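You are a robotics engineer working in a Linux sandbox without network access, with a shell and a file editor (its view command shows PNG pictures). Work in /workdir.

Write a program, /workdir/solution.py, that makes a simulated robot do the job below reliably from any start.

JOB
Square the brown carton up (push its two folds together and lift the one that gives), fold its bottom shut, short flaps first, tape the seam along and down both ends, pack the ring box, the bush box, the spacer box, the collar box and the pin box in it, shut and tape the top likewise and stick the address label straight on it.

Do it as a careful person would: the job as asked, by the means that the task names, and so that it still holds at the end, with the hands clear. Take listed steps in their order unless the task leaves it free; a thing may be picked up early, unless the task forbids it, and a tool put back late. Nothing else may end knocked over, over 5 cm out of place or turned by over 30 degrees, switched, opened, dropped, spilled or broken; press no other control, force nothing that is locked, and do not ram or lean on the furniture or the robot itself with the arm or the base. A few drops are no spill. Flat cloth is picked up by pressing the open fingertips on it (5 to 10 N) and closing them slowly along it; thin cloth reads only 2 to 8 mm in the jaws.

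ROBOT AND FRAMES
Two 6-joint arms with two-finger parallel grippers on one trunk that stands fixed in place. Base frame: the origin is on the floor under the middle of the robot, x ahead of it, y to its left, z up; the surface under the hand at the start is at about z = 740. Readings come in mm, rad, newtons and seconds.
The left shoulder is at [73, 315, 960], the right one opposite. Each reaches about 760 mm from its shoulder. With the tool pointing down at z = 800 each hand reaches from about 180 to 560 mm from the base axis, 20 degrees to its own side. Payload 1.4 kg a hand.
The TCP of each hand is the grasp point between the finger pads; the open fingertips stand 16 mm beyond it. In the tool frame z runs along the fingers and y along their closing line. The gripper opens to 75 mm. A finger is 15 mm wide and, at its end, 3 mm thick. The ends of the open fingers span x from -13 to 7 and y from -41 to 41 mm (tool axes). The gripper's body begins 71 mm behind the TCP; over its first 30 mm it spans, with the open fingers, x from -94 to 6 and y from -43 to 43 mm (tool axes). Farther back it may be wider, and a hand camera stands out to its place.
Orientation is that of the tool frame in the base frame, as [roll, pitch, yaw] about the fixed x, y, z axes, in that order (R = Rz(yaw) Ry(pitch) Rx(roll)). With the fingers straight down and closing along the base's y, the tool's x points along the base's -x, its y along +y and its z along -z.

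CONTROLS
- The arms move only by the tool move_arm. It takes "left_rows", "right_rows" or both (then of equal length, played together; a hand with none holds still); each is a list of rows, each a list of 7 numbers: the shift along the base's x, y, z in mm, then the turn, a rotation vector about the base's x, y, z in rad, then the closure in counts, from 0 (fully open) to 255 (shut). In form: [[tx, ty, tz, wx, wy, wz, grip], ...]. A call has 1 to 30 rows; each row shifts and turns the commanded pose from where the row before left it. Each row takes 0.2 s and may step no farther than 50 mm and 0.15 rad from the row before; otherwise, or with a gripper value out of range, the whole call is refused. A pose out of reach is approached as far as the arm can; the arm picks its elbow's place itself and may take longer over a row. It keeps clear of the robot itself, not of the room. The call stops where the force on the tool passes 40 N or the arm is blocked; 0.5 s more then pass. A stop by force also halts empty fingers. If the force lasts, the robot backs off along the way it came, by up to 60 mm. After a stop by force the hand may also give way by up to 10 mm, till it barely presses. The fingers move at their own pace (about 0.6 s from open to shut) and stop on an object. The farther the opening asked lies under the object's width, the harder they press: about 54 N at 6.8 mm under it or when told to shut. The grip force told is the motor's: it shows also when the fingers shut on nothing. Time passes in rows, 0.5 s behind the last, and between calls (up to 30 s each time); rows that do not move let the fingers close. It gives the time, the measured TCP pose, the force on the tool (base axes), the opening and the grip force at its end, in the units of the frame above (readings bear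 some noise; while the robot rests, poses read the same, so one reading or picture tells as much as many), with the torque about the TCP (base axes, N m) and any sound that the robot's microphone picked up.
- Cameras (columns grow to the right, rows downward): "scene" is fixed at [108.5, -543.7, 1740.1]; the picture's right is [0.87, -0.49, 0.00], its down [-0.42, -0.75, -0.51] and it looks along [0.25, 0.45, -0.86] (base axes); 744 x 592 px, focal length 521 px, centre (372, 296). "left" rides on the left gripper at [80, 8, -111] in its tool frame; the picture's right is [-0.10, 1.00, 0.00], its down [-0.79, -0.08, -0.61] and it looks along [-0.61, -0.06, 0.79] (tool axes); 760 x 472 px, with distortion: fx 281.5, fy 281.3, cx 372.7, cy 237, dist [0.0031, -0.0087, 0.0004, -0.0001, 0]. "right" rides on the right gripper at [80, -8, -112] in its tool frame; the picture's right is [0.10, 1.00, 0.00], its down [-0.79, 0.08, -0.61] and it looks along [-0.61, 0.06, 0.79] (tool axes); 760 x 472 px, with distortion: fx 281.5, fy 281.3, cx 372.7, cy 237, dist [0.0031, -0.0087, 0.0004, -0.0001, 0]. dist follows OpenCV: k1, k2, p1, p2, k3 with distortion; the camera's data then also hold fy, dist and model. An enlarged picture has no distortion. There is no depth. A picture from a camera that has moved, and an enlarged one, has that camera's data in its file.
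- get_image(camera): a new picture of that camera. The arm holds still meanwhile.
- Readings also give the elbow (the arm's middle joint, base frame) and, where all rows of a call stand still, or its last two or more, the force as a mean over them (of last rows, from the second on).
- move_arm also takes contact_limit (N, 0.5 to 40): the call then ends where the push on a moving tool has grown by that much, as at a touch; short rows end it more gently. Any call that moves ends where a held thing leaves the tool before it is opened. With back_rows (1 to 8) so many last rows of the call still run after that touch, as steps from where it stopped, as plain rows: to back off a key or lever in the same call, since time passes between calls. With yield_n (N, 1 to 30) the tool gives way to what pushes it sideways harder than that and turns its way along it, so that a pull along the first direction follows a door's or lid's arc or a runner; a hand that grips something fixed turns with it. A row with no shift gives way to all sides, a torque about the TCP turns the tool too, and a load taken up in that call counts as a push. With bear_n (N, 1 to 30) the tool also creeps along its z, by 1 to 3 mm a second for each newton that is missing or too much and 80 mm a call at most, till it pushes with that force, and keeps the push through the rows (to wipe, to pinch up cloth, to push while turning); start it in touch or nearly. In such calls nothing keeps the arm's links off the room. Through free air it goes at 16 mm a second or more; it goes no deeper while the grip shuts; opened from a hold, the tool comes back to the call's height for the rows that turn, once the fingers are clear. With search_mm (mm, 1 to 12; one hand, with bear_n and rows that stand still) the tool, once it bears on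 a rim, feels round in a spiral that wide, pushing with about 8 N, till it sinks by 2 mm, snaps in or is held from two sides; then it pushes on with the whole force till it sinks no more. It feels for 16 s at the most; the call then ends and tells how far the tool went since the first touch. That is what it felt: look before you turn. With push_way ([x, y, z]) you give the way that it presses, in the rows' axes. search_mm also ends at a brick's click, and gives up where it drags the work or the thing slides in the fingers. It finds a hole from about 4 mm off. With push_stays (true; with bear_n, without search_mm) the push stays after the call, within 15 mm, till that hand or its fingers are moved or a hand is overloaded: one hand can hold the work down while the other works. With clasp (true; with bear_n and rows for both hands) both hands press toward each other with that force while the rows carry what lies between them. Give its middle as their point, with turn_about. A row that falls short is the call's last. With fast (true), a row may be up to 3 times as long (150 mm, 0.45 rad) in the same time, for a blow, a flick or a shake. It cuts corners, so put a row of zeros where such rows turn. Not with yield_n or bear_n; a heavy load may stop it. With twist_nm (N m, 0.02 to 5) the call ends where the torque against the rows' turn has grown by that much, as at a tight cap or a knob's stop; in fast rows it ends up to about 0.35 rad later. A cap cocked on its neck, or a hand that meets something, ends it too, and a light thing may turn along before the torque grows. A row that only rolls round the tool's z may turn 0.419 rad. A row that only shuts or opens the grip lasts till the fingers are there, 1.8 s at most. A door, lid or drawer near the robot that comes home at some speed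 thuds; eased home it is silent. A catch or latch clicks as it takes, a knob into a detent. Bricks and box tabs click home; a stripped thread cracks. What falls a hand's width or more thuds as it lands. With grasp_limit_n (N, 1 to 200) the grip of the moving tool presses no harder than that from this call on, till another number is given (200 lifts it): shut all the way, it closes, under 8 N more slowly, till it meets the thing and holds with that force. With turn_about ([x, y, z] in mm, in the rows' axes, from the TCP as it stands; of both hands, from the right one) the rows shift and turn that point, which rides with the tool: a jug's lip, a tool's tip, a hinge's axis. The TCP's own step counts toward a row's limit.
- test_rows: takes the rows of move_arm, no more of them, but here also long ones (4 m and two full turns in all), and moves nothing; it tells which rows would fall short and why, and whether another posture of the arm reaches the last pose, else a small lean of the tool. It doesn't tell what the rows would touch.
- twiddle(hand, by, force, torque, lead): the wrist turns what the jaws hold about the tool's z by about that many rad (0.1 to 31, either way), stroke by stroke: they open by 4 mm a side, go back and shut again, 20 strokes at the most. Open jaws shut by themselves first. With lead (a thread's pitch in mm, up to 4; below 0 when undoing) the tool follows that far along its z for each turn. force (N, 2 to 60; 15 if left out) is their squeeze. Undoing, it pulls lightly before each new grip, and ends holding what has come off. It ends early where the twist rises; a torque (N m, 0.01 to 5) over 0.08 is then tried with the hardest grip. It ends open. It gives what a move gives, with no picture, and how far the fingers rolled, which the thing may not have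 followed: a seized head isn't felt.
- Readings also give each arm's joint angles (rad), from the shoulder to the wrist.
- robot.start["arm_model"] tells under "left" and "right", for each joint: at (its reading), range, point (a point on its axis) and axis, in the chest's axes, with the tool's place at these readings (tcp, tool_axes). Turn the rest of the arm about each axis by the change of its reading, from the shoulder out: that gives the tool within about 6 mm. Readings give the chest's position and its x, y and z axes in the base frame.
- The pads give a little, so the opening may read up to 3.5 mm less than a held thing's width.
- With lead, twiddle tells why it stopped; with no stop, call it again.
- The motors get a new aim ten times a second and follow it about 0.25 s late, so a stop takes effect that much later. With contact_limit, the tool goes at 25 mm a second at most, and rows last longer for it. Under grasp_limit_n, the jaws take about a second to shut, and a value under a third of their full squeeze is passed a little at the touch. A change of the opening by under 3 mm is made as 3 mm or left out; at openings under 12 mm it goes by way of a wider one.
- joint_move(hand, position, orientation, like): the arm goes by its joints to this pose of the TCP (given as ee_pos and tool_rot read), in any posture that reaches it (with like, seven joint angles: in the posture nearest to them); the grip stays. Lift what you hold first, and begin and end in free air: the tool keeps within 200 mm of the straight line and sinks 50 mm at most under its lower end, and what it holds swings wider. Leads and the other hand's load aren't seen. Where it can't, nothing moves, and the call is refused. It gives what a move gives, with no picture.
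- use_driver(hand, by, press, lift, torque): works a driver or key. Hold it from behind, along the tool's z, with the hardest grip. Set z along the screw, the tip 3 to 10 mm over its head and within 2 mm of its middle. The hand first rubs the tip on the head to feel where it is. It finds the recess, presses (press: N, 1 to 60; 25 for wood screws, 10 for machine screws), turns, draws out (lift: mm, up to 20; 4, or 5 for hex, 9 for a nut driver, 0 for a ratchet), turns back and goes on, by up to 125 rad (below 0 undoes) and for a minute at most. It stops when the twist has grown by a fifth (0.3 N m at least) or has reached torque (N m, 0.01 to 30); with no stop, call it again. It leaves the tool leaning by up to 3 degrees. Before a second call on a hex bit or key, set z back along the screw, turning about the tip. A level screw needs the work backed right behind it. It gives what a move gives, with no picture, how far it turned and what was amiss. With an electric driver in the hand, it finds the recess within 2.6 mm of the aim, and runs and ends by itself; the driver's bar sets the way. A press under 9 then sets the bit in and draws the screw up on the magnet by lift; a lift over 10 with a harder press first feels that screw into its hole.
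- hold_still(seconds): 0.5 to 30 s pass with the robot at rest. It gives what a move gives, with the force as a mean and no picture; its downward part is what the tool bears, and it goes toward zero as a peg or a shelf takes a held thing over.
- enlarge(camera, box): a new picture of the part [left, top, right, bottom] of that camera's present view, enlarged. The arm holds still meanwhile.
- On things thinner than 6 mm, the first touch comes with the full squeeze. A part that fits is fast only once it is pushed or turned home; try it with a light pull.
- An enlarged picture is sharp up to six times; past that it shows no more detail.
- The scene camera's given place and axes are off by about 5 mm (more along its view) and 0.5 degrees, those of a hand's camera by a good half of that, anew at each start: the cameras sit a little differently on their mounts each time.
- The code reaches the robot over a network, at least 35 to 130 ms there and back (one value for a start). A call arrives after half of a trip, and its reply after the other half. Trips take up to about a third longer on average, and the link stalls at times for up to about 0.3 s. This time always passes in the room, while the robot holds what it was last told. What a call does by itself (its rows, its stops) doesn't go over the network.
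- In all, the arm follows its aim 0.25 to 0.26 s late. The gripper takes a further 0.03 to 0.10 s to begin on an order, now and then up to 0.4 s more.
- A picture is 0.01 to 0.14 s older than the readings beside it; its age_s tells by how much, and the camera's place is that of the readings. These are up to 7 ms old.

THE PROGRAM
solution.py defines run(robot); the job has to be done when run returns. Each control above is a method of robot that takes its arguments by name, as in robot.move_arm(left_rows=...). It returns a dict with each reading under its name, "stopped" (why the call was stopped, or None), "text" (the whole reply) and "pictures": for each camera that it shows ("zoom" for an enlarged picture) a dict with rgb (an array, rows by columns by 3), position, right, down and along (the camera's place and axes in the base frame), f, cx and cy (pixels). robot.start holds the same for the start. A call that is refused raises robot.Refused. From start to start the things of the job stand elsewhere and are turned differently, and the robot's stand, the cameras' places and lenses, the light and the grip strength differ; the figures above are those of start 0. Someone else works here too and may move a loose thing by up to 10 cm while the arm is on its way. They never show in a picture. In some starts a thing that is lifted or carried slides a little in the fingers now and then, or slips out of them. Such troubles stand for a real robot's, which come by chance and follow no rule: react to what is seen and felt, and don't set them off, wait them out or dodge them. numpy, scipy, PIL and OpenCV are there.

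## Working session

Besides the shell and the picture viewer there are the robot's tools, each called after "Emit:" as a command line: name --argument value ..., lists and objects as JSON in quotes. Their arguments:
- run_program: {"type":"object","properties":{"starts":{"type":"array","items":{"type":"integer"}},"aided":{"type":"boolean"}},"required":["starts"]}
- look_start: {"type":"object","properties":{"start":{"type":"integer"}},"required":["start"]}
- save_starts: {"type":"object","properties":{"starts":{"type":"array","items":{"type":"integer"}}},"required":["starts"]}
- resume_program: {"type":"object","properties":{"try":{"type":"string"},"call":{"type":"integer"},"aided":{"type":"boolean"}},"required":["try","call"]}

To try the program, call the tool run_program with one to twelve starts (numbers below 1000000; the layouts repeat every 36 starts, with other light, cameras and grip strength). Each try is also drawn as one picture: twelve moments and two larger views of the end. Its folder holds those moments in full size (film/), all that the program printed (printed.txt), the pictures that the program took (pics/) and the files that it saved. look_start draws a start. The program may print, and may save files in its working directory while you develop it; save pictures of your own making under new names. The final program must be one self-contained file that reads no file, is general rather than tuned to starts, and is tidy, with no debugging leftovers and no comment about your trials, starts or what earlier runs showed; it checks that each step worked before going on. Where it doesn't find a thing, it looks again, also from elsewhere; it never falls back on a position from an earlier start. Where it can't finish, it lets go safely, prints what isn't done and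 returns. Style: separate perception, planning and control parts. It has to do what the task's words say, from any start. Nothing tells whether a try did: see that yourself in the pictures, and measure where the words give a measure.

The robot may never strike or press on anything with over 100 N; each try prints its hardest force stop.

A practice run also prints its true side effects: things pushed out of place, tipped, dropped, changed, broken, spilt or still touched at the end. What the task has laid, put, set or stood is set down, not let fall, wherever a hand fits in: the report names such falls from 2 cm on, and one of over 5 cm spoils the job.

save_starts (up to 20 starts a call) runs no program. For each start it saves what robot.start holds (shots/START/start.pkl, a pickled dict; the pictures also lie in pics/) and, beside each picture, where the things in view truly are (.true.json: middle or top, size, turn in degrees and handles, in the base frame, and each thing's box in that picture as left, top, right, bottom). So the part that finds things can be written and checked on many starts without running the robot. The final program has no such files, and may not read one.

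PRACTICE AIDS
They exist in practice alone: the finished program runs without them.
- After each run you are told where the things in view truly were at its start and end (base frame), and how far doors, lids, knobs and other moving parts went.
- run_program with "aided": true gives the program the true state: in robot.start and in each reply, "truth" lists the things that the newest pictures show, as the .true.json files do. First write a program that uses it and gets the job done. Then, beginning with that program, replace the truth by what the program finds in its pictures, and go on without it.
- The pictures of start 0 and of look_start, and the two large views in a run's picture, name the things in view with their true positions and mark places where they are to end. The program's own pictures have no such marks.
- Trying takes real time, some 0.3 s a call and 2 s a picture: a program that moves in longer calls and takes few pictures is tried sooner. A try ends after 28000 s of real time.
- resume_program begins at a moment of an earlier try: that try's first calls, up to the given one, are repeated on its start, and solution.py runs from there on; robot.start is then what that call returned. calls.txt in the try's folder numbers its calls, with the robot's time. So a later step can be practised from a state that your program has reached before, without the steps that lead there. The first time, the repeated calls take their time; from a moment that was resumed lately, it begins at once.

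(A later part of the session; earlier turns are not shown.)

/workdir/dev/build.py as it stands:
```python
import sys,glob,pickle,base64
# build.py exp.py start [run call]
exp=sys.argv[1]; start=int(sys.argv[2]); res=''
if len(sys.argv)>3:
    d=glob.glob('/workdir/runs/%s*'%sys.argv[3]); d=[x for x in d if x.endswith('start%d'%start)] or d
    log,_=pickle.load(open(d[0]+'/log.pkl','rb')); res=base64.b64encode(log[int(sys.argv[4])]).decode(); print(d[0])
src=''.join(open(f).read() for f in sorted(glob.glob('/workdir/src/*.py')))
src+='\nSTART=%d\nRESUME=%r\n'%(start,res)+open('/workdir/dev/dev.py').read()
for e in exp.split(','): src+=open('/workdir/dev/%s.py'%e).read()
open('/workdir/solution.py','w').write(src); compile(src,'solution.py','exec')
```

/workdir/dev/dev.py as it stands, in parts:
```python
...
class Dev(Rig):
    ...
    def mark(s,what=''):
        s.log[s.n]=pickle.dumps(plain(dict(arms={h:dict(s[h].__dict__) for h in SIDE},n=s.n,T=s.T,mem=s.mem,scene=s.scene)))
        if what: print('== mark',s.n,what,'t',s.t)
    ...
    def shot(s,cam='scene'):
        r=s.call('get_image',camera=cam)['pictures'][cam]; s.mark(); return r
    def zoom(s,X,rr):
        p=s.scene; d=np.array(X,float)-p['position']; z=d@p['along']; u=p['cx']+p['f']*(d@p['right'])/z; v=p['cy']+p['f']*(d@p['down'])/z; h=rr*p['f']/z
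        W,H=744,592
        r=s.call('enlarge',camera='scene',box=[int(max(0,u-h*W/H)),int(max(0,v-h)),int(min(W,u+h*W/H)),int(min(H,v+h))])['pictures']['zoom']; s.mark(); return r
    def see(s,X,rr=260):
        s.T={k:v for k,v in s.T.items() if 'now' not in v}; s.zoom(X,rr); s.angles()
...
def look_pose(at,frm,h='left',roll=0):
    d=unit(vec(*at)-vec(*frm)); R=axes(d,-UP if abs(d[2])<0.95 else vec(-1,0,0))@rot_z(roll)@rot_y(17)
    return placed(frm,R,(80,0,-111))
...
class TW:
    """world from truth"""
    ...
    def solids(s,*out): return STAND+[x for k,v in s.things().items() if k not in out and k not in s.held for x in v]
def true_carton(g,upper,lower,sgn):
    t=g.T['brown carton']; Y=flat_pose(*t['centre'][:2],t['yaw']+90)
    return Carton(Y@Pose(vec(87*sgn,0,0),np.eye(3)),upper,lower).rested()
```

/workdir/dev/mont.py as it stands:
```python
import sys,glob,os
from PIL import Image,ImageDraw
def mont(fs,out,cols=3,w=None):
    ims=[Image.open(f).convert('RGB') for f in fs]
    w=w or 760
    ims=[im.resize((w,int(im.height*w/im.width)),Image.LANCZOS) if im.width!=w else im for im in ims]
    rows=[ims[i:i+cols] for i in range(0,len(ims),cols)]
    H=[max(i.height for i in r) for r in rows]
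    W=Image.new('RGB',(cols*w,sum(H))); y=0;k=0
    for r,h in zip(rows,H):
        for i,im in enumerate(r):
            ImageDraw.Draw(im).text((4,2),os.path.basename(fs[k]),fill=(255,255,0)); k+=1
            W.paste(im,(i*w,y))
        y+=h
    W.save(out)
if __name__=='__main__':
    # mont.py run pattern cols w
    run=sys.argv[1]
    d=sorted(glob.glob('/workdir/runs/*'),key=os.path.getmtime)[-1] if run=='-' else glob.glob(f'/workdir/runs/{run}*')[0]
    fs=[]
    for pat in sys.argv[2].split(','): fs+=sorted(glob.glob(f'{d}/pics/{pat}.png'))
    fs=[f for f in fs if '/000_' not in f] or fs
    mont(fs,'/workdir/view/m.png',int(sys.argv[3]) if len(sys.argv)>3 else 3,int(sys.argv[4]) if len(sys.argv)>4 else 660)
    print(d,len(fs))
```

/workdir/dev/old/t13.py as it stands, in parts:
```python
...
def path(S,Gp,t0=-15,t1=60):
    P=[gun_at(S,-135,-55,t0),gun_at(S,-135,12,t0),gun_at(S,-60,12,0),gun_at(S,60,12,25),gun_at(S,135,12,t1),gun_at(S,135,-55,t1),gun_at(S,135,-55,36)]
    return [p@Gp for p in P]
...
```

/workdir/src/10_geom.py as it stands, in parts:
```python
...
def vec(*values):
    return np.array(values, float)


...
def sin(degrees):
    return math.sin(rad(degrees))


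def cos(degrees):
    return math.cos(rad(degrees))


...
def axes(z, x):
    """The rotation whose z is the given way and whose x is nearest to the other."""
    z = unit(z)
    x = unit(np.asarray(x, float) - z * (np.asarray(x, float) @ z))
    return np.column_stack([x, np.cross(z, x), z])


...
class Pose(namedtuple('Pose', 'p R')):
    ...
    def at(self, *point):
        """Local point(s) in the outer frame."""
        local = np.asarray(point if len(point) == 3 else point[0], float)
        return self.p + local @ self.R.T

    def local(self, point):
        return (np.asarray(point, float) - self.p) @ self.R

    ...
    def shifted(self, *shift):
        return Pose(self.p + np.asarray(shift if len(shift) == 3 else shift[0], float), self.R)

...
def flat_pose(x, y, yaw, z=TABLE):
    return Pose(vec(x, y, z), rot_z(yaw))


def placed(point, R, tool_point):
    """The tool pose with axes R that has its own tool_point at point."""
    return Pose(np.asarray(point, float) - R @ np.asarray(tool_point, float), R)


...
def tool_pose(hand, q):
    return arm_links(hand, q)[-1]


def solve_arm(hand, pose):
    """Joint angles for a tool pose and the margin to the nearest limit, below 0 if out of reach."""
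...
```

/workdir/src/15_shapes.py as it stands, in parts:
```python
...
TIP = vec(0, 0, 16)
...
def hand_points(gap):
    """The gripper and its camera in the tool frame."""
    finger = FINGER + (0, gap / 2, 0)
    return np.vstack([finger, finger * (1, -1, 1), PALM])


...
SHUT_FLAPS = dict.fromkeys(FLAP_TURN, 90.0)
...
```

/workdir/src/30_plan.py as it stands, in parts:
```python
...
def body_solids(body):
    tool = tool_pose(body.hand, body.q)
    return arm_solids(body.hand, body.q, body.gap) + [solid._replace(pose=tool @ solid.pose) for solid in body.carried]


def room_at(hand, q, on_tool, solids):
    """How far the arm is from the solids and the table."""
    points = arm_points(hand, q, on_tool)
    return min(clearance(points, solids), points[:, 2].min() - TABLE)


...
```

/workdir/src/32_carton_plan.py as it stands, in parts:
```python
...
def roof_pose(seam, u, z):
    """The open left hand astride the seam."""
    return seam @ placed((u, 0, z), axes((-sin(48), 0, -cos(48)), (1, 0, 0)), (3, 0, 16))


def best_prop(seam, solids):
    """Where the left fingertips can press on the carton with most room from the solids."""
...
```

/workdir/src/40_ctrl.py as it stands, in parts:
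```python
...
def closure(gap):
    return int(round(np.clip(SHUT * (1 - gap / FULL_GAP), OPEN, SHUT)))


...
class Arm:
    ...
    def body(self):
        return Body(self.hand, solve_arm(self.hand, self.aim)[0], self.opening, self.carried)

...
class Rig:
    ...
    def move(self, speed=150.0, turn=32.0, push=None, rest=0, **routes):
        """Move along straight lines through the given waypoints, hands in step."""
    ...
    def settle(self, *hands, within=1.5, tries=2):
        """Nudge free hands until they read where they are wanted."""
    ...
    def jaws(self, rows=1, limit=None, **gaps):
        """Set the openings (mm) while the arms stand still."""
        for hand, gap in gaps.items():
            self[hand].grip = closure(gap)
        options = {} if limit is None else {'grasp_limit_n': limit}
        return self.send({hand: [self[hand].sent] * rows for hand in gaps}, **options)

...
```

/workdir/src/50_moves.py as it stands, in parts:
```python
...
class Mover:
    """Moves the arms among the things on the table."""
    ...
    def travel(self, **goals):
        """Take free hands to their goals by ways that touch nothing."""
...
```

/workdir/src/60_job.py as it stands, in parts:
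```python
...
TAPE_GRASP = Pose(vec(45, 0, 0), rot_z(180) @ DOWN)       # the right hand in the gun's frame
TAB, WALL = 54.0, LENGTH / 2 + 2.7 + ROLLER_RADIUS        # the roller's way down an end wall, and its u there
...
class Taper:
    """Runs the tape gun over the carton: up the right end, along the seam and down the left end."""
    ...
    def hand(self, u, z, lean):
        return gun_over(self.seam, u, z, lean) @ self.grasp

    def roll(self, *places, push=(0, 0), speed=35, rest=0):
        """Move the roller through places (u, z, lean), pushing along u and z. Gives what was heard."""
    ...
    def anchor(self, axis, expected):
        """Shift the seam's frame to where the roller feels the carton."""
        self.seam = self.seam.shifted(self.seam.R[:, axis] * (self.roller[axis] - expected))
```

```bash
cd /workdir && cat > dev/e2.py <<'E'
@guarded
def run(g):
    W=TW(g,true_carton(g,SHUT_FLAPS,SHUT_FLAPS,-1)); M=Mover(g,W); W.held.add('gun'); T=Taper(M,TAPE_GRASP); T.seam=g.mem['seam']; S=T.seam
    print({k:v for k,v in g.T['leaflet'].items()} if 'leaflet' in g.T else '')
    M.move(70,left=[roof_pose(S,6,12),roof_pose(S,40,45)]); g['left'].grip=closure(10)
    M.travel(left=tool_pose('left',vec(-45,10,95,45,88,50))); g.mark('free')
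    T.roll((0,12,0),(60,12,15),(113,12,30),push=(.5,-6.5),speed=45); print(T.roller); T.anchor(2,12)
    T.roll((115,18,30),(142,17,50),(146,-14,62),speed=45); g.settle('right'); print(T.roller); g.see(S.p,200); g.mark('round')
    R=g['right'].body._replace(q=solve_arm('right',T.hand(132,-TAB,62))[0])
    P=best_prop(S,body_solids(R)+body_solids(g['right'].body)); print(S.local(P.at(TIP)),solve_arm('left',P))
    M.travel(left=P.shifted(0,0,25)); T.prop,T.weight=P,11
    T.roll((138,-14,62),rest=1); g.see(S.p,200); g.mark('propped')
    for F in (3,4,5,6,7):
        heard=T.roll((WALL,-14,62),push=(-F,0),rest=1); print(F,T.roller,heard); T.anchor(0,WALL)
        if heard: break
    T.roll((WALL,-TAB,62),push=(-F-.7,0)); print(T.roller); g.see(S.p,200); g.mark('stuck')
    T.roll((WALL+6,-TAB,62)); M.move(60,left=P.shifted(0,0,30)); T.prop=None
    M.travel(left=tool_pose('left',vec(-45,10,95,45,88,50)))
    T.roll((190,-10,58),(200,60,45),speed=80); g.see(S.p,200)
    M.travel(right=T.hand(-150,120,0)); W.held.clear()
    G=flat_pose(325,-330,-82,769); P=G@TAPE_GRASP; W.held.add('gun'); M.travel(right=P.shifted(0,0,50)); M.move(60,right=P.shifted(0,0,-1)); g['right'].load=None; g['right'].carried=[]
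    M.move(right=P); g.jaws(3,right=50); M.move(right=P.shifted(0,0,70)); g.see(vec(420,-150,800),330); W.held.clear(); g.mark('gun down')
    M.travel(left=look_pose(S.at(124,0,-30),S.at(280,0,70))); g.shot('left')
E
python3 dev/build.py e2 6 051 460
```

```text
/workdir/runs/051_start6
```

Emit:
resume_program --try "051_start6" --call 460 --aided true

```text
start 6: the program ran to its end; ended at 802 s after 31 calls; force stops 0; side effects: none; picture: runs/052_start6/film.png
truly, at the start (base frame, mm): brown carton middle [502.0, 14.0, 742.0], turned -88.0 degrees; ring box middle [533.0, 234.0, 760.0], turned -174.0 degrees; brown carton inside top [457.0, 13.0, 828.0], turned -88.0 degrees; bush box middle [364.0, 417.0, 757.0], turned -82.0 degrees; spacer box middle [357.0, 302.0, 755.0], turned 174.0 degrees; collar box middle [513.0, 358.0, 756.0], turned 44.0 degrees; pin box middle [321.0, -524.0, 754.0], turned 103.0 degrees; address label middle [632.0, 310.0, 815.0], turned -103.0 degrees; red tape gun middle [484.0, -373.0, 769.0], turned -3.0 degrees; brown carton right bottom flap middle [417.0, -193.0, 745.0], turned to -0.0 degrees (shut 90.0, open 0.0); brown carton back bottom flap middle [412.0, -158.0, 752.0], turned to 0.0 degrees (shut 90.0, open 0.0); delivery note pad middle [530.0, 470.0, 746.0], turned -93.0 degrees; twine spool middle [610.0, -570.0, 785.0], turned -90.0 degrees; brown carton back wall middle [506.0, -156.0, 752.0], turned to 178.0 degrees (shut 90.0, open 0.0); brown carton right top flap middle [597.0, -188.0, 745.0], turned to -0.0 degrees (shut 90.0, open 0.0)
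truly, at the end (base frame, mm): brown carton middle [536.0, -21.0, 792.0], turned -62.0 degrees; ring box middle [492.0, 241.0, 760.0], turned -175.0 degrees; address label middle [632.0, 310.0, 815.0], turned -103.0 degrees; brown carton left top flap middle [424.0, 6.0, 839.0], turned to 90.0 degrees (shut 90.0, open 0.0); brown carton left wall middle [403.0, 43.0, 792.0], turned to 88.6 degrees (shut 90.0, open 0.0); red tape gun middle [355.0, -416.0, 769.0], turned -81.0 degrees; brown carton front top flap middle [498.0, -41.0, 843.0], turned to 90.2 degrees (shut 90.0, open 0.0); brown carton back top flap middle [424.0, -87.0, 843.0], turned to 90.3 degrees (shut 90.0, open 0.0); brown carton back wall middle [386.0, -107.0, 792.0], turned to 91.4 degrees (shut 90.0, open 0.0); brown carton right top flap middle [498.0, -134.0, 837.0], turned to 92.7 degrees (shut 90.0, open 0.0); brown carton right wall middle [519.0, -171.0, 792.0], turned to 88.6 degrees (shut 90.0, open 0.0); twine spool middle [610.0, -570.0, 785.0], turned -90.0 degrees; label feeder middle [657.0, 305.0, 777.0], turned -103.0 degrees; leaflet middle [776.0, -34.0, 873.0], turned -94.0 degrees; delivery note pad middle [530.0, 470.0, 746.0], turned -93.0 degrees
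truly, parts that move: brown carton right bottom flap turns from 90 (shut) to 0 (open) degrees: -0 at the start, -0 to 89.7 on the way, 89.7 at the end; brown carton back bottom flap turns from 90 (shut) to 0 (open) degrees: 0 at the start, 0 to 0 on the way, 0 at the end; brown carton back wall turns from 90 (shut) to 0 (open) degrees: 178 at the start, 91.4 to 178 on the way, 91.4 at the end; brown carton right top flap turns from 90 (shut) to 0 (open) degrees: -0 at the start, -0 to 92.8 on the way, 92.7 at the end; brown carton left top flap turns from 90 (shut) to 0 (open) degrees: 88.2 at the start, 88.2 to 90 on the way, 90 at the end; brown carton front top flap turns from 90 (shut) to 0 (open) degrees: 45.3 at the start, 45 to 90.3 on the way, 90.2 at the end; brown carton back top flap turns from 90 (shut) to 0 (open) degrees: 44.2 at the start, 44.2 to 90.3 on the way, 90.3 at the end; brown carton left wall turns from 90 (shut) to 0 (open) degrees: 88.6 at the start, 88.6 to 88.6 on the way, 88.6 at the end
{'name': 'leaflet', 'centre': [776.0, -34.0, 873.0], 'size': [420.0, 193.0, 265.0], 'yaw': -94.0, 'tilt': 0, 'foot_top_z': [740.0, 1005.0]}
== mark 463 free t 740.8
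  !! 464 heard: rip, rip, rip, rip
  !! 465 heard: rip
[105.3   4.5   9.7]
[147.9  -1.  -13.8]
   #469 fb=90 lb=90 bt=90 ft=90 lt=90 rt=93 bw=91 lw=89 [532.0, -16.0, 792.0] [240.0, 101.0, 4.0] -61.0 90
== mark 469 round t 756.3
[30. 30.  0.] (array([ 47.7,  26.2, 112.4,   2.3, 112.1,  74.8]), np.float64(43.15835160282512))
   #472 fb=90 lb=90 rb=90 bt=90 ft=90 lt=90 rt=93 bw=91 lw=89 rw=89 [532.0, -16.0, 792.0] [240.0, 101.0, 4.0] -61.0 90
== mark 472 propped t 763.5
3 [133.3   0.8 -13.4] 
  !! 474 heard: rip
4 [133.3   0.3 -12.5] heard: rip
  !! 475 heard: rip
[130.    1.5 -51.6]
   #476 fb=90 lb=90 rb=90 bt=90 ft=90 lt=90 rt=93 bw=91 lw=89 rw=89 [536.0, -21.0, 792.0] [240.0, 101.0, 4.0] -62.0 90
== mark 476 stuck t 767.9
  !! 480 heard: snap
   #481 lb=90 bt=90 ft=90 lt=90 bw=91 lw=89 [536.0, -21.0, 792.0] [240.0, 101.0, 4.0] -62.0 90
   #488 fb=90 rb=90 bt=90 ft=90 lt=90 rt=93 bw=91 rw=89 [536.0, -21.0, 792.0] [240.0, 101.0, 4.0] -62.0 90
== mark 488 gun down t 793.8
```

```bash
cd /workdir && python3 - <<'E'
import sys,glob; sys.path.insert(0,'dev')
from mont import mont
f=sorted(glob.glob('runs/052*/pics/*.png')); f=[x for x in f if 'zoom' in x][-4:-1]+f[-1:]
mont(f,'view/m.png',2,640)
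E
```

```text
(no output)
```

View /workdir/view/m.png

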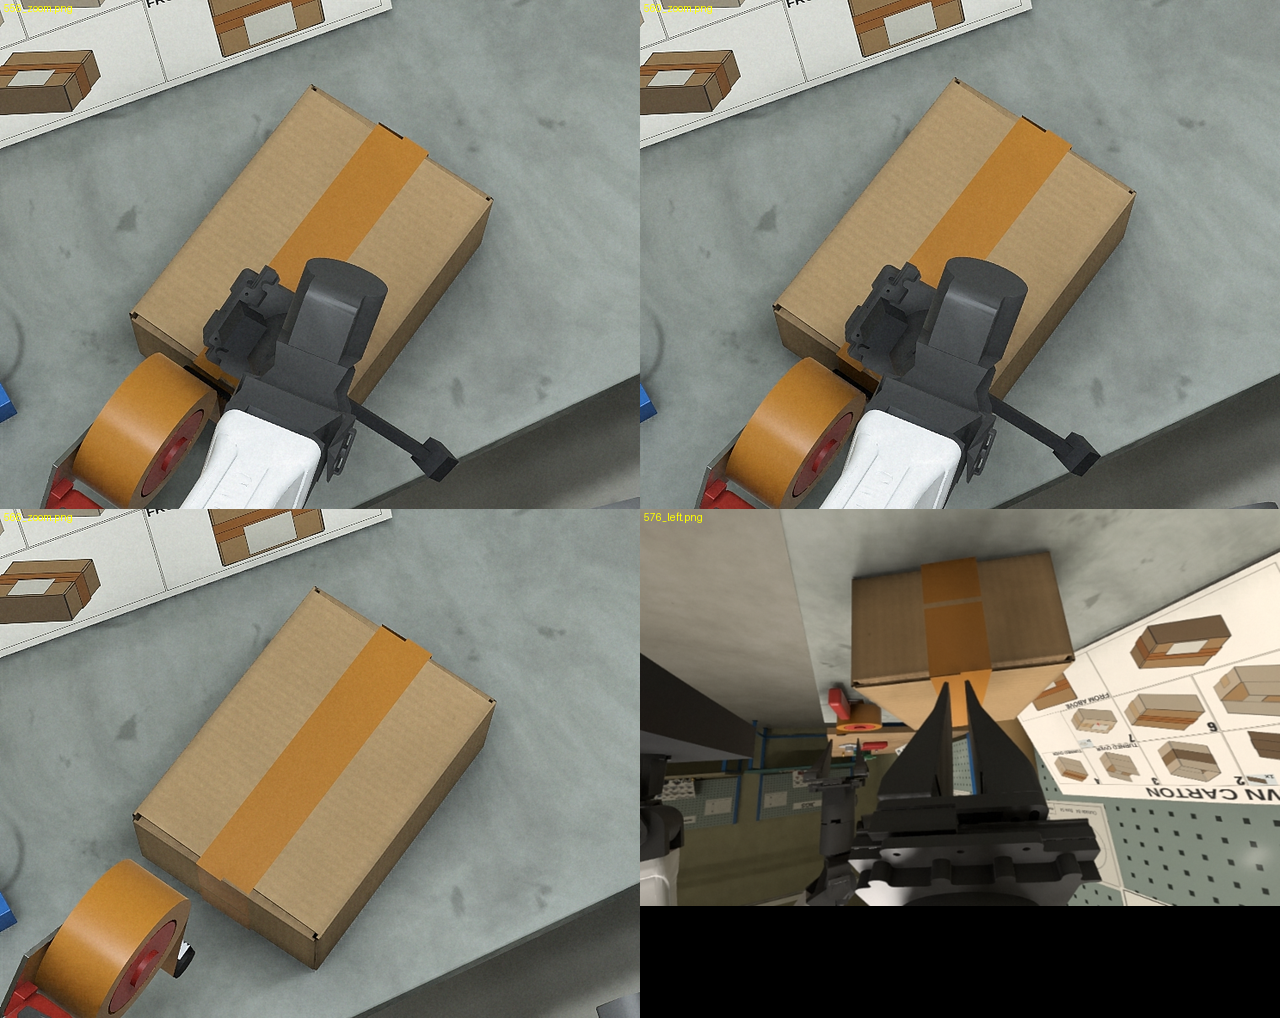

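```bash
cd /workdir && cat > dev/e3.py <<'E'
def pinch(F,x,z,pitch,roll=1): return F@placed((x,0,z),axes((cos(pitch),0,-sin(pitch)),(0,roll,0)),TIP)
@guarded
def run(g):
    W=TW(g,true_carton(g,SHUT_FLAPS,SHUT_FLAPS,-1)); M=Mover(g,W); t=g.T['address label']; print(t,g.T['label feeder'])
    F=flat_pose(*t['centre'][:2],t['yaw']+90,t['centre'][2]); g.mem['F']=F
    for r in (1,-1): print(r,solve_arm('left',pinch(F,-42,0,20,r)),room_at('left',solve_arm('left',pinch(F,-42,0,20,r))[0],hand_points(24),W.solids('feeder')))
    g.jaws(left=26); M.travel(left=pinch(F,-85,2,20)); g.settle('left'); g.shot('left'); g.zoom(F.at(-40,0,0),110)
    M.move(40,left=pinch(F,-42,-2,20)); g.settle('left'); g.shot('left'); g.mark('around')
    g.jaws(3,left=0); g.shot('left'); print(g['left'].opening); g.mark('pinched')
    for x,z in ((-60,5),(-100,12),(-150,20),(-190,50)):
        M.move(50,left=pinch(F,x,z,20)); g.shot('left'); print(g['left'].force,g.T['address label']['centre'])
    g.zoom(F.at(-130,0,30),140); g.mark('off')
E
python3 dev/build.py e3 6 052 488
```

```text
/workdir/runs/052_start6
```

Emit:
resume_program --try "052_start6" --call 488 --aided true

```text
start 6: the program ran to its end; ended at 817 s after 21 calls; force stops 0; side effects: order label is still touched; picture: runs/053_start6/film.png
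truly, at the start (base frame, mm): brown carton middle [502.0, 14.0, 742.0], turned -88.0 degrees; ring box middle [533.0, 234.0, 760.0], turned -174.0 degrees; brown carton inside top [457.0, 13.0, 828.0], turned -88.0 degrees; bush box middle [364.0, 417.0, 757.0], turned -82.0 degrees; spacer box middle [357.0, 302.0, 755.0], turned 174.0 degrees; collar box middle [513.0, 358.0, 756.0], turned 44.0 degrees; pin box middle [321.0, -524.0, 754.0], turned 103.0 degrees; address label middle [632.0, 310.0, 815.0], turned -103.0 degrees; red tape gun middle [484.0, -373.0, 769.0], turned -3.0 degrees; brown carton right bottom flap middle [417.0, -193.0, 745.0], turned to -0.0 degrees (shut 90.0, open 0.0); brown carton back bottom flap middle [412.0, -158.0, 752.0], turned to 0.0 degrees (shut 90.0, open 0.0); delivery note pad middle [530.0, 470.0, 746.0], turned -93.0 degrees; twine spool middle [610.0, -570.0, 785.0], turned -90.0 degrees; brown carton back wall middle [506.0, -156.0, 752.0], turned to 178.0 degrees (shut 90.0, open 0.0); brown carton right top flap middle [597.0, -188.0, 745.0], turned to -0.0 degrees (shut 90.0, open 0.0)
truly, at the end (base frame, mm): brown carton middle [536.0, -21.0, 792.0], turned -62.0 degrees; ring box middle [492.0, 241.0, 760.0], turned -175.0 degrees; address label middle [478.0, 344.0, 840.0], turned -103.0 degrees; red tape gun middle [355.0, -416.0, 769.0], turned -81.0 degrees; delivery note pad middle [530.0, 470.0, 746.0], turned -93.0 degrees; label feeder middle [657.0, 305.0, 777.0], turned -103.0 degrees; brown carton back wall middle [386.0, -107.0, 792.0], turned to 91.4 degrees (shut 90.0, open 0.0); brown carton right wall middle [519.0, -171.0, 792.0], turned to 88.6 degrees (shut 90.0, open 0.0); brown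 carton right top flap middle [498.0, -134.0, 837.0], turned to 92.7 degrees (shut 90.0, open 0.0); brown carton back top flap middle [424.0, -87.0, 843.0], turned to 90.3 degrees (shut 90.0, open 0.0); brown carton left wall middle [403.0, 43.0, 792.0], turned to 88.6 degrees (shut 90.0, open 0.0); twine spool middle [610.0, -570.0, 785.0], turned -90.0 degrees; brown carton left top flap middle [424.0, 6.0, 839.0], turned to 90.0 degrees (shut 90.0, open 0.0); brown carton front top flap middle [498.0, -41.0, 843.0], turned to 90.2 degrees (shut 90.0, open 0.0); strapped pad bundle middle [850.0, 360.0, 770.0], turned -88.0 degrees
truly, parts that move: brown carton right bottom flap turns from 90 (shut) to 0 (open) degrees: -0 at the start, -0 to -0 on the way, -0 at the end; brown carton back bottom flap turns from 90 (shut) to 0 (open) degrees: 0 at the start, 0 to 0 on the way, 0 at the end; brown carton back wall turns from 90 (shut) to 0 (open) degrees: 178 at the start, 91.4 to 178 on the way, 91.4 at the end; brown carton right top flap turns from 90 (shut) to 0 (open) degrees: -0 at the start, -0 to 92.8 on the way, 92.7 at the end; brown carton front top flap turns from 90 (shut) to 0 (open) degrees: 90.3 at the start, 90.2 to 90.3 on the way, 90.2 at the end; brown carton back top flap turns from 90 (shut) to 0 (open) degrees: 90.3 at the start, 90.2 to 90.3 on the way, 90.3 at the end; brown carton left top flap turns from 90 (shut) to 0 (open) degrees: 90 at the start, 90 to 90 on the way, 90 at the end; brown carton left wall turns from 90 (shut) to 0 (open) degrees: 88.6 at the start, 88.6 to 88.6 on the way, 88.6 at the end
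{'name': 'address label', 'centre': [632.0, 310.0, 815.0], 'size': [76.0, 114.0, 0.0], 'yaw': -103.0, 'tilt': 0, 'foot_top_z': [814.0, 816.0]} {'name': 'label feeder', 'centre': [657.0, 305.0, 777.0], 'size': [120.0, 118.0, 75.0], 'yaw': -103.0, 'tilt': 0, 'foot_top_z': [740.0, 815.0]}
1 (array([ -2.4,  45.8, 130.4, -65.5,  75.5, -95.4]), np.float64(22.47721310619292)) 18.876647482328508
-1 (array([-15.1,  48.2, 121.7, -57.4,  63.7,  79.7]), np.float64(30.60184515950813)) 54.46612148661143
== mark 498 around t 808.3
0.1
== mark 500 pinched t 809.7
[ 3.3 -0.4 -4. ] [612.0, 313.0, 820.0]
[ 4.3 -1.4 -5.2] [573.0, 323.0, 821.0]
[ 3.2 -2.4 -6.1] [517.0, 337.0, 807.0]
[ 1.8 -0.8 -6.6] [479.0, 345.0, 841.0]
== mark 509 off t 817.0
```

```bash
cd /workdir && ls src dev dev/old && wc -l src/* dev/*.py && cat src/10_geom.py src/15_shapes.py
```

```text
dev:
ba.py
ba2.py
base.py
build.py
dev.py
e1.py
e2.py
e3.py
kin0.py
last.py
lay.py
lib.py
mont.py
old
rect.py
summ.py
t1.py
t_kin.py

dev/old:
e1.py
e10.py
e11.py
e12.py
e13.py
e14.py
e15.py
e16.py
e17.py
e18.py
e19.py
e2.py
e20.py
e21.py
e22.py
e23.py
e24.py
e25.py
e26.py
e27.py
e28.py
e29.py
e3.py
e30.py
e31.py
e32.py
e33.py
e34.py
e35.py
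e36.py
e37.py
e38.py
e39.py
e4.py
e40.py
e41.py
e42.py
e43.py
e44.py
e5.py
e6.py
p1.py
p2.py
t10.py
t11.py
t12.py
t13.py
t14.py
t15.py
t16.py
t17.py
t18.py
t19.py
t2.py
t20.py
t3.py
t4.py
t6.py
t7.py
t8.py
t9.py

src:
10_geom.py
15_shapes.py
30_plan.py
32_carton_plan.py
40_ctrl.py
50_moves.py
60_job.py
  183 src/10_geom.py
  173 src/15_shapes.py
   82 src/30_plan.py
   83 src/32_carton_plan.py
  229 src/40_ctrl.py
   81 src/50_moves.py
   39 src/60_job.py
   50 dev/ba.py
   44 dev/ba2.py
  111 dev/base.py
   10 dev/build.py
  102 dev/dev.py
   24 dev/e1.py
   23 dev/e2.py
   12 dev/e3.py
   18 dev/kin0.py
    5 dev/last.py
   31 dev/lay.py
    4 dev/lib.py
   24 dev/mont.py
   20 dev/rect.py
   14 dev/summ.py
   13 dev/t1.py
    9 dev/t_kin.py
 1384 total
import math
from collections import namedtuple
from itertools import product

import cv2
import numpy as np
from scipy import ndimage
from scipy.optimize import least_squares
from scipy.spatial.transform import Rotation

# =============================================================================
# Geometry and arm kinematics (mm, base frame)
# =============================================================================

TABLE = 740.0
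SIDE = {'left': 1.0, 'right': -1.0}
OTHER = {'left': 'right', 'right': 'left'}
rad, deg = math.radians, math.degrees


class Trouble(Exception):
    """A step could not be done or did not check out."""


class Stopped(Trouble):
    """The robot ended a move early."""


def vec(*values):
    return np.array(values, float)


def norm(v):
    return float(np.linalg.norm(v))


def unit(v):
    return np.asarray(v, float) / norm(v)


def sin(degrees):
    return math.sin(rad(degrees))


def cos(degrees):
    return math.cos(rad(degrees))


def wrap(angle, period=360.0):
    return (angle + period / 2) % period - period / 2


def rot_x(degrees):
    c, s = cos(degrees), sin(degrees)
    return np.array([[1, 0, 0], [0, c, -s], [0, s, c]])


def rot_y(degrees):
    c, s = cos(degrees), sin(degrees)
    return np.array([[c, 0, s], [0, 1, 0], [-s, 0, c]])


def rot_z(degrees):
    c, s = cos(degrees), sin(degrees)
    return np.array([[c, -s, 0], [s, c, 0], [0, 0, 1]])


def to_rotvec(R):
    return Rotation.from_matrix(R).as_rotvec()


def from_rotvec(w):
    return Rotation.from_rotvec(w).as_matrix()


def axes(z, x):
    """The rotation whose z is the given way and whose x is nearest to the other."""
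    z = unit(z)
    x = unit(np.asarray(x, float) - z * (np.asarray(x, float) @ z))
    return np.column_stack([x, np.cross(z, x), z])


DOWN = np.diag([-1.0, 1.0, -1.0])
UP = vec(0, 0, 1)


class Pose(namedtuple('Pose', 'p R')):
    """A rigid frame: origin p and axes R."""

    def __matmul__(self, other):
        return Pose(self.p + self.R @ other.p, self.R @ other.R)

    def at(self, *point):
        """Local point(s) in the outer frame."""
        local = np.asarray(point if len(point) == 3 else point[0], float)
        return self.p + local @ self.R.T

    def local(self, point):
        return (np.asarray(point, float) - self.p) @ self.R

    def inverse(self):
        return Pose(-self.R.T @ self.p, self.R.T)

    def shifted(self, *shift):
        return Pose(self.p + np.asarray(shift if len(shift) == 3 else shift[0], float), self.R)

    def backed(self, distance):
        return Pose(self.p - distance * self.R[:, 2], self.R)

    def toward(self, other, share):
        turn = to_rotvec(other.R @ self.R.T)
        return Pose(self.p + share * (other.p - self.p), from_rotvec(share * turn) @ self.R)

    def gap(self, other):
        """Distance (mm) and angle (degrees) to another frame."""
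        return norm(other.p - self.p), deg(norm(to_rotvec(other.R @ self.R.T)))

    @property
    def yaw(self):
        return deg(math.atan2(self.R[1, 0], self.R[0, 0]))


def flat_pose(x, y, yaw, z=TABLE):
    return Pose(vec(x, y, z), rot_z(yaw))


def placed(point, R, tool_point):
    """The tool pose with axes R that has its own tool_point at point."""
    return Pose(np.asarray(point, float) - R @ np.asarray(tool_point, float), R)


LIMITS = np.degrees([[-2.58, 3.02], [-1.536, 2.059], [0.035, 3.054],
                     [-1.536, 1.536], [0.035, 3.107], [-2.059, 2.059]])
UPPER_ARM, FOREARM, WRIST = 264.0, vec(245, 0, 60), 74.0
WRIST_TO_TCP = vec(44, 0, 166.3)
TOOL_AT_ZERO = np.array([[0, 0, 1.0], [0, 1, 0], [-1, 0, 0]])


def arm_links(hand, q):
    """Frames of the upper arm, forearm, wrist link, wrist and tool for joint angles in degrees."""
    s = SIDE[hand]
    R = rot_z(-s * q[0])
    upper = Pose(vec(60, 300 * s, 960) + 20 * R[:, 0], R @ rot_y(q[1]))
    fore = Pose(upper.at(0, 0, UPPER_ARM), upper.R @ rot_y(q[2] - 90))
    link = Pose(fore.at(FOREARM), fore.R @ rot_y(q[3]))
    wrist = Pose(link.at(WRIST, 0, 0), link.R @ rot_z(s * (q[4] - 90)))
    R = wrist.R @ rot_x(-s * q[5]) @ TOOL_AT_ZERO
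    return upper, fore, link, wrist, Pose(wrist.p + R @ WRIST_TO_TCP, R)


def tool_pose(hand, q):
    return arm_links(hand, q)[-1]


def solve_arm(hand, pose):
    """Joint angles for a tool pose and the margin to the nearest limit, below 0 if out of reach."""
    s = SIDE[hand]
    wrist = pose.p - pose.R @ WRIST_TO_TCP - vec(60, 300 * s, 960)
    swing = deg(math.atan2(wrist[1], wrist[0]))
    wrist = rot_z(-swing) @ wrist - vec(20, 0, 0)
    R = rot_z(-swing) @ pose.R
    sideways = deg(math.asin(min(1.0, max(-1.0, R[1, 2]))))
    pitch = deg(math.atan2(-R[2, 2], R[0, 2]))
    pitch += 360 if pitch < -115 else 0
    rest = (rot_y(pitch) @ rot_z(sideways)).T @ R @ TOOL_AT_ZERO.T
    roll = deg(math.atan2(rest[2, 1], rest[1, 1]))
    joint = wrist - WRIST * vec(cos(pitch), 0, -sin(pitch))
    span, fore = math.hypot(joint[0], joint[2]), norm(FOREARM)
    bend = deg(math.acos(min(1.0, max(-1.0, (span ** 2 - UPPER_ARM ** 2 - fore ** 2) / (2 * UPPER_ARM * fore)))))
    lift = deg(math.atan2(joint[0], joint[2]) - math.atan2(fore * sin(bend), UPPER_ARM + fore * cos(bend)))
    elbow = bend + deg(math.atan2(FOREARM[2], FOREARM[0]))
    q = vec(-s * swing, lift, elbow, pitch + 90 - lift - elbow, s * sideways + 90, -s * roll)
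    return q, min((q - LIMITS[:, 0]).min(), (LIMITS[:, 1] - q).min(), (UPPER_ARM + fore - span) / 1.5)


def jacobian(hand, q):
    """Tool motion (m, rad) for each radian of each joint."""
    s = SIDE[hand]
    upper, fore, link, wrist, tool = arm_links(hand, q)
    ways = [-s * UP, upper.R[:, 1], fore.R[:, 1], link.R[:, 1], s * link.R[:, 2], -s * wrist.R[:, 0]]
    points = [vec(60, 300 * s, 0), upper.p, fore.p, link.p, wrist.p, wrist.p]
    return np.array([np.r_[np.cross(w, tool.p - p) / 1000, w] for w, p in zip(ways, points)]).T



# =============================================================================
# Shapes: the arms as points, things as blocks and drums
# =============================================================================

class Block(namedtuple('Block', 'pose half')):
    def distance(self, points):
        d = np.abs(self.pose.local(points)) - self.half
        return np.linalg.norm(np.maximum(d, 0), axis=-1) + np.minimum(d.max(axis=-1), 0)

    @property
    def reach(self):
        return norm(self.half)

    def points(self, step=16.0):
        return self.pose.at(shell(-self.half, self.half, step))


class Drum(namedtuple('Drum', 'pose radius half')):
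    def distance(self, points):
        p = self.pose.local(points)
        d = np.stack([np.hypot(p[..., 0], p[..., 1]) - self.radius, np.abs(p[..., 2]) - self.half], axis=-1)
        return np.linalg.norm(np.maximum(d, 0), axis=-1) + np.minimum(d.max(axis=-1), 0)

    @property
    def reach(self):
        return math.hypot(self.radius, self.half)

    def points(self, step=16.0):
        count = max(6, int(2 * math.pi * self.radius / step))
        return self.pose.at(np.vstack([ring((0, 0, z), self.radius, count)
                                       for z in np.linspace(-self.half, self.half, int(2 * self.half / step) + 2)]))


def block(pose, low, high):
    low, high = vec(*low), vec(*high)
    return Block(Pose(pose.at((low + high) / 2), pose.R), np.abs(high - low) / 2)


def drum(pose, centre, radius, half):
    return Drum(Pose(pose.at(centre), pose.R), radius, half)


def shell(low, high, step=16.0):
    """Points on the faces of a box."""
    ticks = [np.linspace(a, b, int(math.ceil(abs(b - a) / step)) + 1) for a, b in zip(low, high)]
    grid = np.stack(np.meshgrid(*ticks, indexing='ij'), axis=-1).reshape(-1, 3)
    return grid[(np.isclose(grid, low) | np.isclose(grid, high)).any(axis=1)]


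def ring(centre, radius, count=12):
    a = np.linspace(0, 2 * math.pi, count, endpoint=False)
    return np.asarray(centre, float) + radius * np.column_stack([np.cos(a), np.sin(a), 0 * a])


def points_of(solids, step=16.0):
    return np.vstack([solid.points(step) for solid in solids])


def clearance(points, solids, far=80.0):
    """Least distance of the points from the solids; no more than far."""
    low, high = points.min(axis=0), points.max(axis=0)
    for solid in solids:
        if norm(solid.pose.p - np.clip(solid.pose.p, low, high)) - solid.reach < far:
            far = min(far, float(solid.distance(points).min()))
    return far


ORIGIN = Pose(np.zeros(3), np.eye(3))
STAND = [block(ORIGIN, (-70, -430, 792), (170, 430, 852)), drum(ORIGIN, (-20, 0, 1200), 45, 400)]
TIP = vec(0, 0, 16)
FINGER_SECTIONS = ((16, -9, 3), (8, -17, 5.5), (0, -25, 8), (-10, -35, 11), (-20, -45, 15),
                   (-30, -57, 19), (-40, -75, 23), (-52, -97, 23))        # z, least x, thickness
FINGER = np.vstack([shell((x, 0, z), (6, t, z), 14.0) for z, x, t in FINGER_SECTIONS])


def palm_solids(tool):
    return [block(tool, (-97, -43, -82), (5, 43, -55)), block(tool, (0, -8, -126), (66, 8, -112)),
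            block(tool, (66, -20, -132), (98, 20, -102)), drum(tool, (-44, 0, -140), 32, 58)]


def link_solids(links):
    upper, fore, link = links[:3]
    return [block(link, (WRIST - 36, -30, 25), (WRIST + 36, 30, 95)), block(fore, (0, -32, 25), (275, 32, 95)),
            block(upper, (-32, -36, -30), (32, 36, 295))]


PALM = points_of(palm_solids(ORIGIN), 20.0)
LINK_POINTS = [solid.points(34.0) for solid in link_solids([ORIGIN] * 3)]


def hand_points(gap):
    """The gripper and its camera in the tool frame."""
    finger = FINGER + (0, gap / 2, 0)
    return np.vstack([finger, finger * (1, -1, 1), PALM])


def arm_points(hand, q, on_tool):
    """The whole arm in the base frame, with on_tool as the points that ride on the tool."""
    upper, fore, link, _, tool = arm_links(hand, q)
    return np.vstack([tool.at(on_tool)] + [frame.at(points) for frame, points in zip((link, fore, upper), LINK_POINTS)])


def arm_solids(hand, q, gap):
    links = arm_links(hand, q)
    fingers = [block(links[-1], (x, side * gap / 2, top), (6, side * (gap / 2 + thick), end))
               for top, end, x, thick in ((-5, 16, -24, 8), (-30, -5, -52, 17), (-55, -30, -92, 23))
               for side in (1, -1)]
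    return link_solids(links) + palm_solids(links[-1]) + fingers


# ----------------------------------------------------------------------------- the things of the job

LENGTH, WIDTH, DEPTH, FLAP, CARD = 240.0, 170.0, 101.0, 86.0, 3.7
ENDS, SIDES = ('left', 'right'), ('near', 'far')
FLAP_TURN = {'far': 0, 'left': 90, 'near': 180, 'right': 270}
SHUT_FLAPS = dict.fromkeys(FLAP_TURN, 90.0)
STRAIGHT_FLAPS = dict.fromkeys(FLAP_TURN, 0.0)


class Carton(namedtuple('Carton', 'pose upper lower')):
    """The squared carton. Its frame lies amid the walls: x across, y along, z toward the upper flaps.

    A flap's angle is 0 in line with its wall and 90 when shut."""

    def panels(self):
        """Walls and flaps by name."""
        out = {}
        for name, turn in FLAP_TURN.items():
            away, half = (LENGTH / 2, WIDTH / 2) if name in ENDS else (WIDTH / 2, LENGTH / 2)
            wall = self.pose @ Pose(rot_z(turn) @ vec(away + 0.8, 0, 0), rot_z(turn))
            out[name] = block(wall, (-CARD / 2, -half - 1, -DEPTH / 2), (CARD / 2, half + 1, DEPTH / 2))
            hinge = DEPTH / 2 - (CARD if name in ENDS else 0)
            for end, way, angles in (('upper', 1, self.upper), ('lower', -1, self.lower)):
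                flap = wall @ Pose(vec(0, 0, way * hinge), rot_y(-way * angles[name]))
                out[end + ' ' + name] = block(flap, (-CARD / 2, 2 - half, 0), (CARD / 2, half - 2, way * FLAP))
        return out

    def solids(self):
        return list(self.panels().values())

    def at(self, pose):
        return self._replace(pose=pose)

    def bent(self, **angles):
        return self._replace(upper={**self.upper, **angles})

    def rested(self):
        """The same carton with its lowest point on the table."""
        low = min(panel.points(1e3)[:, 2].min() for panel in self.solids())
        return self.at(self.pose.shifted(0, 0, TABLE - low))

    @property
    def rim(self):
        """The frame at the hinges of the upper short flaps."""
        return Pose(self.pose.at(0, 0, DEPTH / 2 - CARD), self.pose.R)

    @property
    def seam(self):
        """The frame on the shut upper flaps, x along the seam toward the left."""
        return Pose(self.pose.at(0, 0, DEPTH / 2 + CARD / 2), self.pose.R @ rot_z(90))


ROLLER, ROLLER_RADIUS = vec(235, -33, 0), 12.0
GUN_HEIGHT, GUN_WEIGHT, GUN_MIDDLE = 29.0, 4.0, vec(100, 15, 0)


def gun_solids(gun):
    """The tape gun; its frame lies amid the handle, x toward the head, y toward the roll."""
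    return [block(gun, (-60, -10, -18), (65, 10, 18)), drum(gun, (131, 26, 0), 54, 27),
            drum(gun, ROLLER, ROLLER_RADIUS, 28), block(gun, (65, -32, -29), (230, 0, -25)),
            block(gun, (180, -30, -25), (226, -5, 25))]
```

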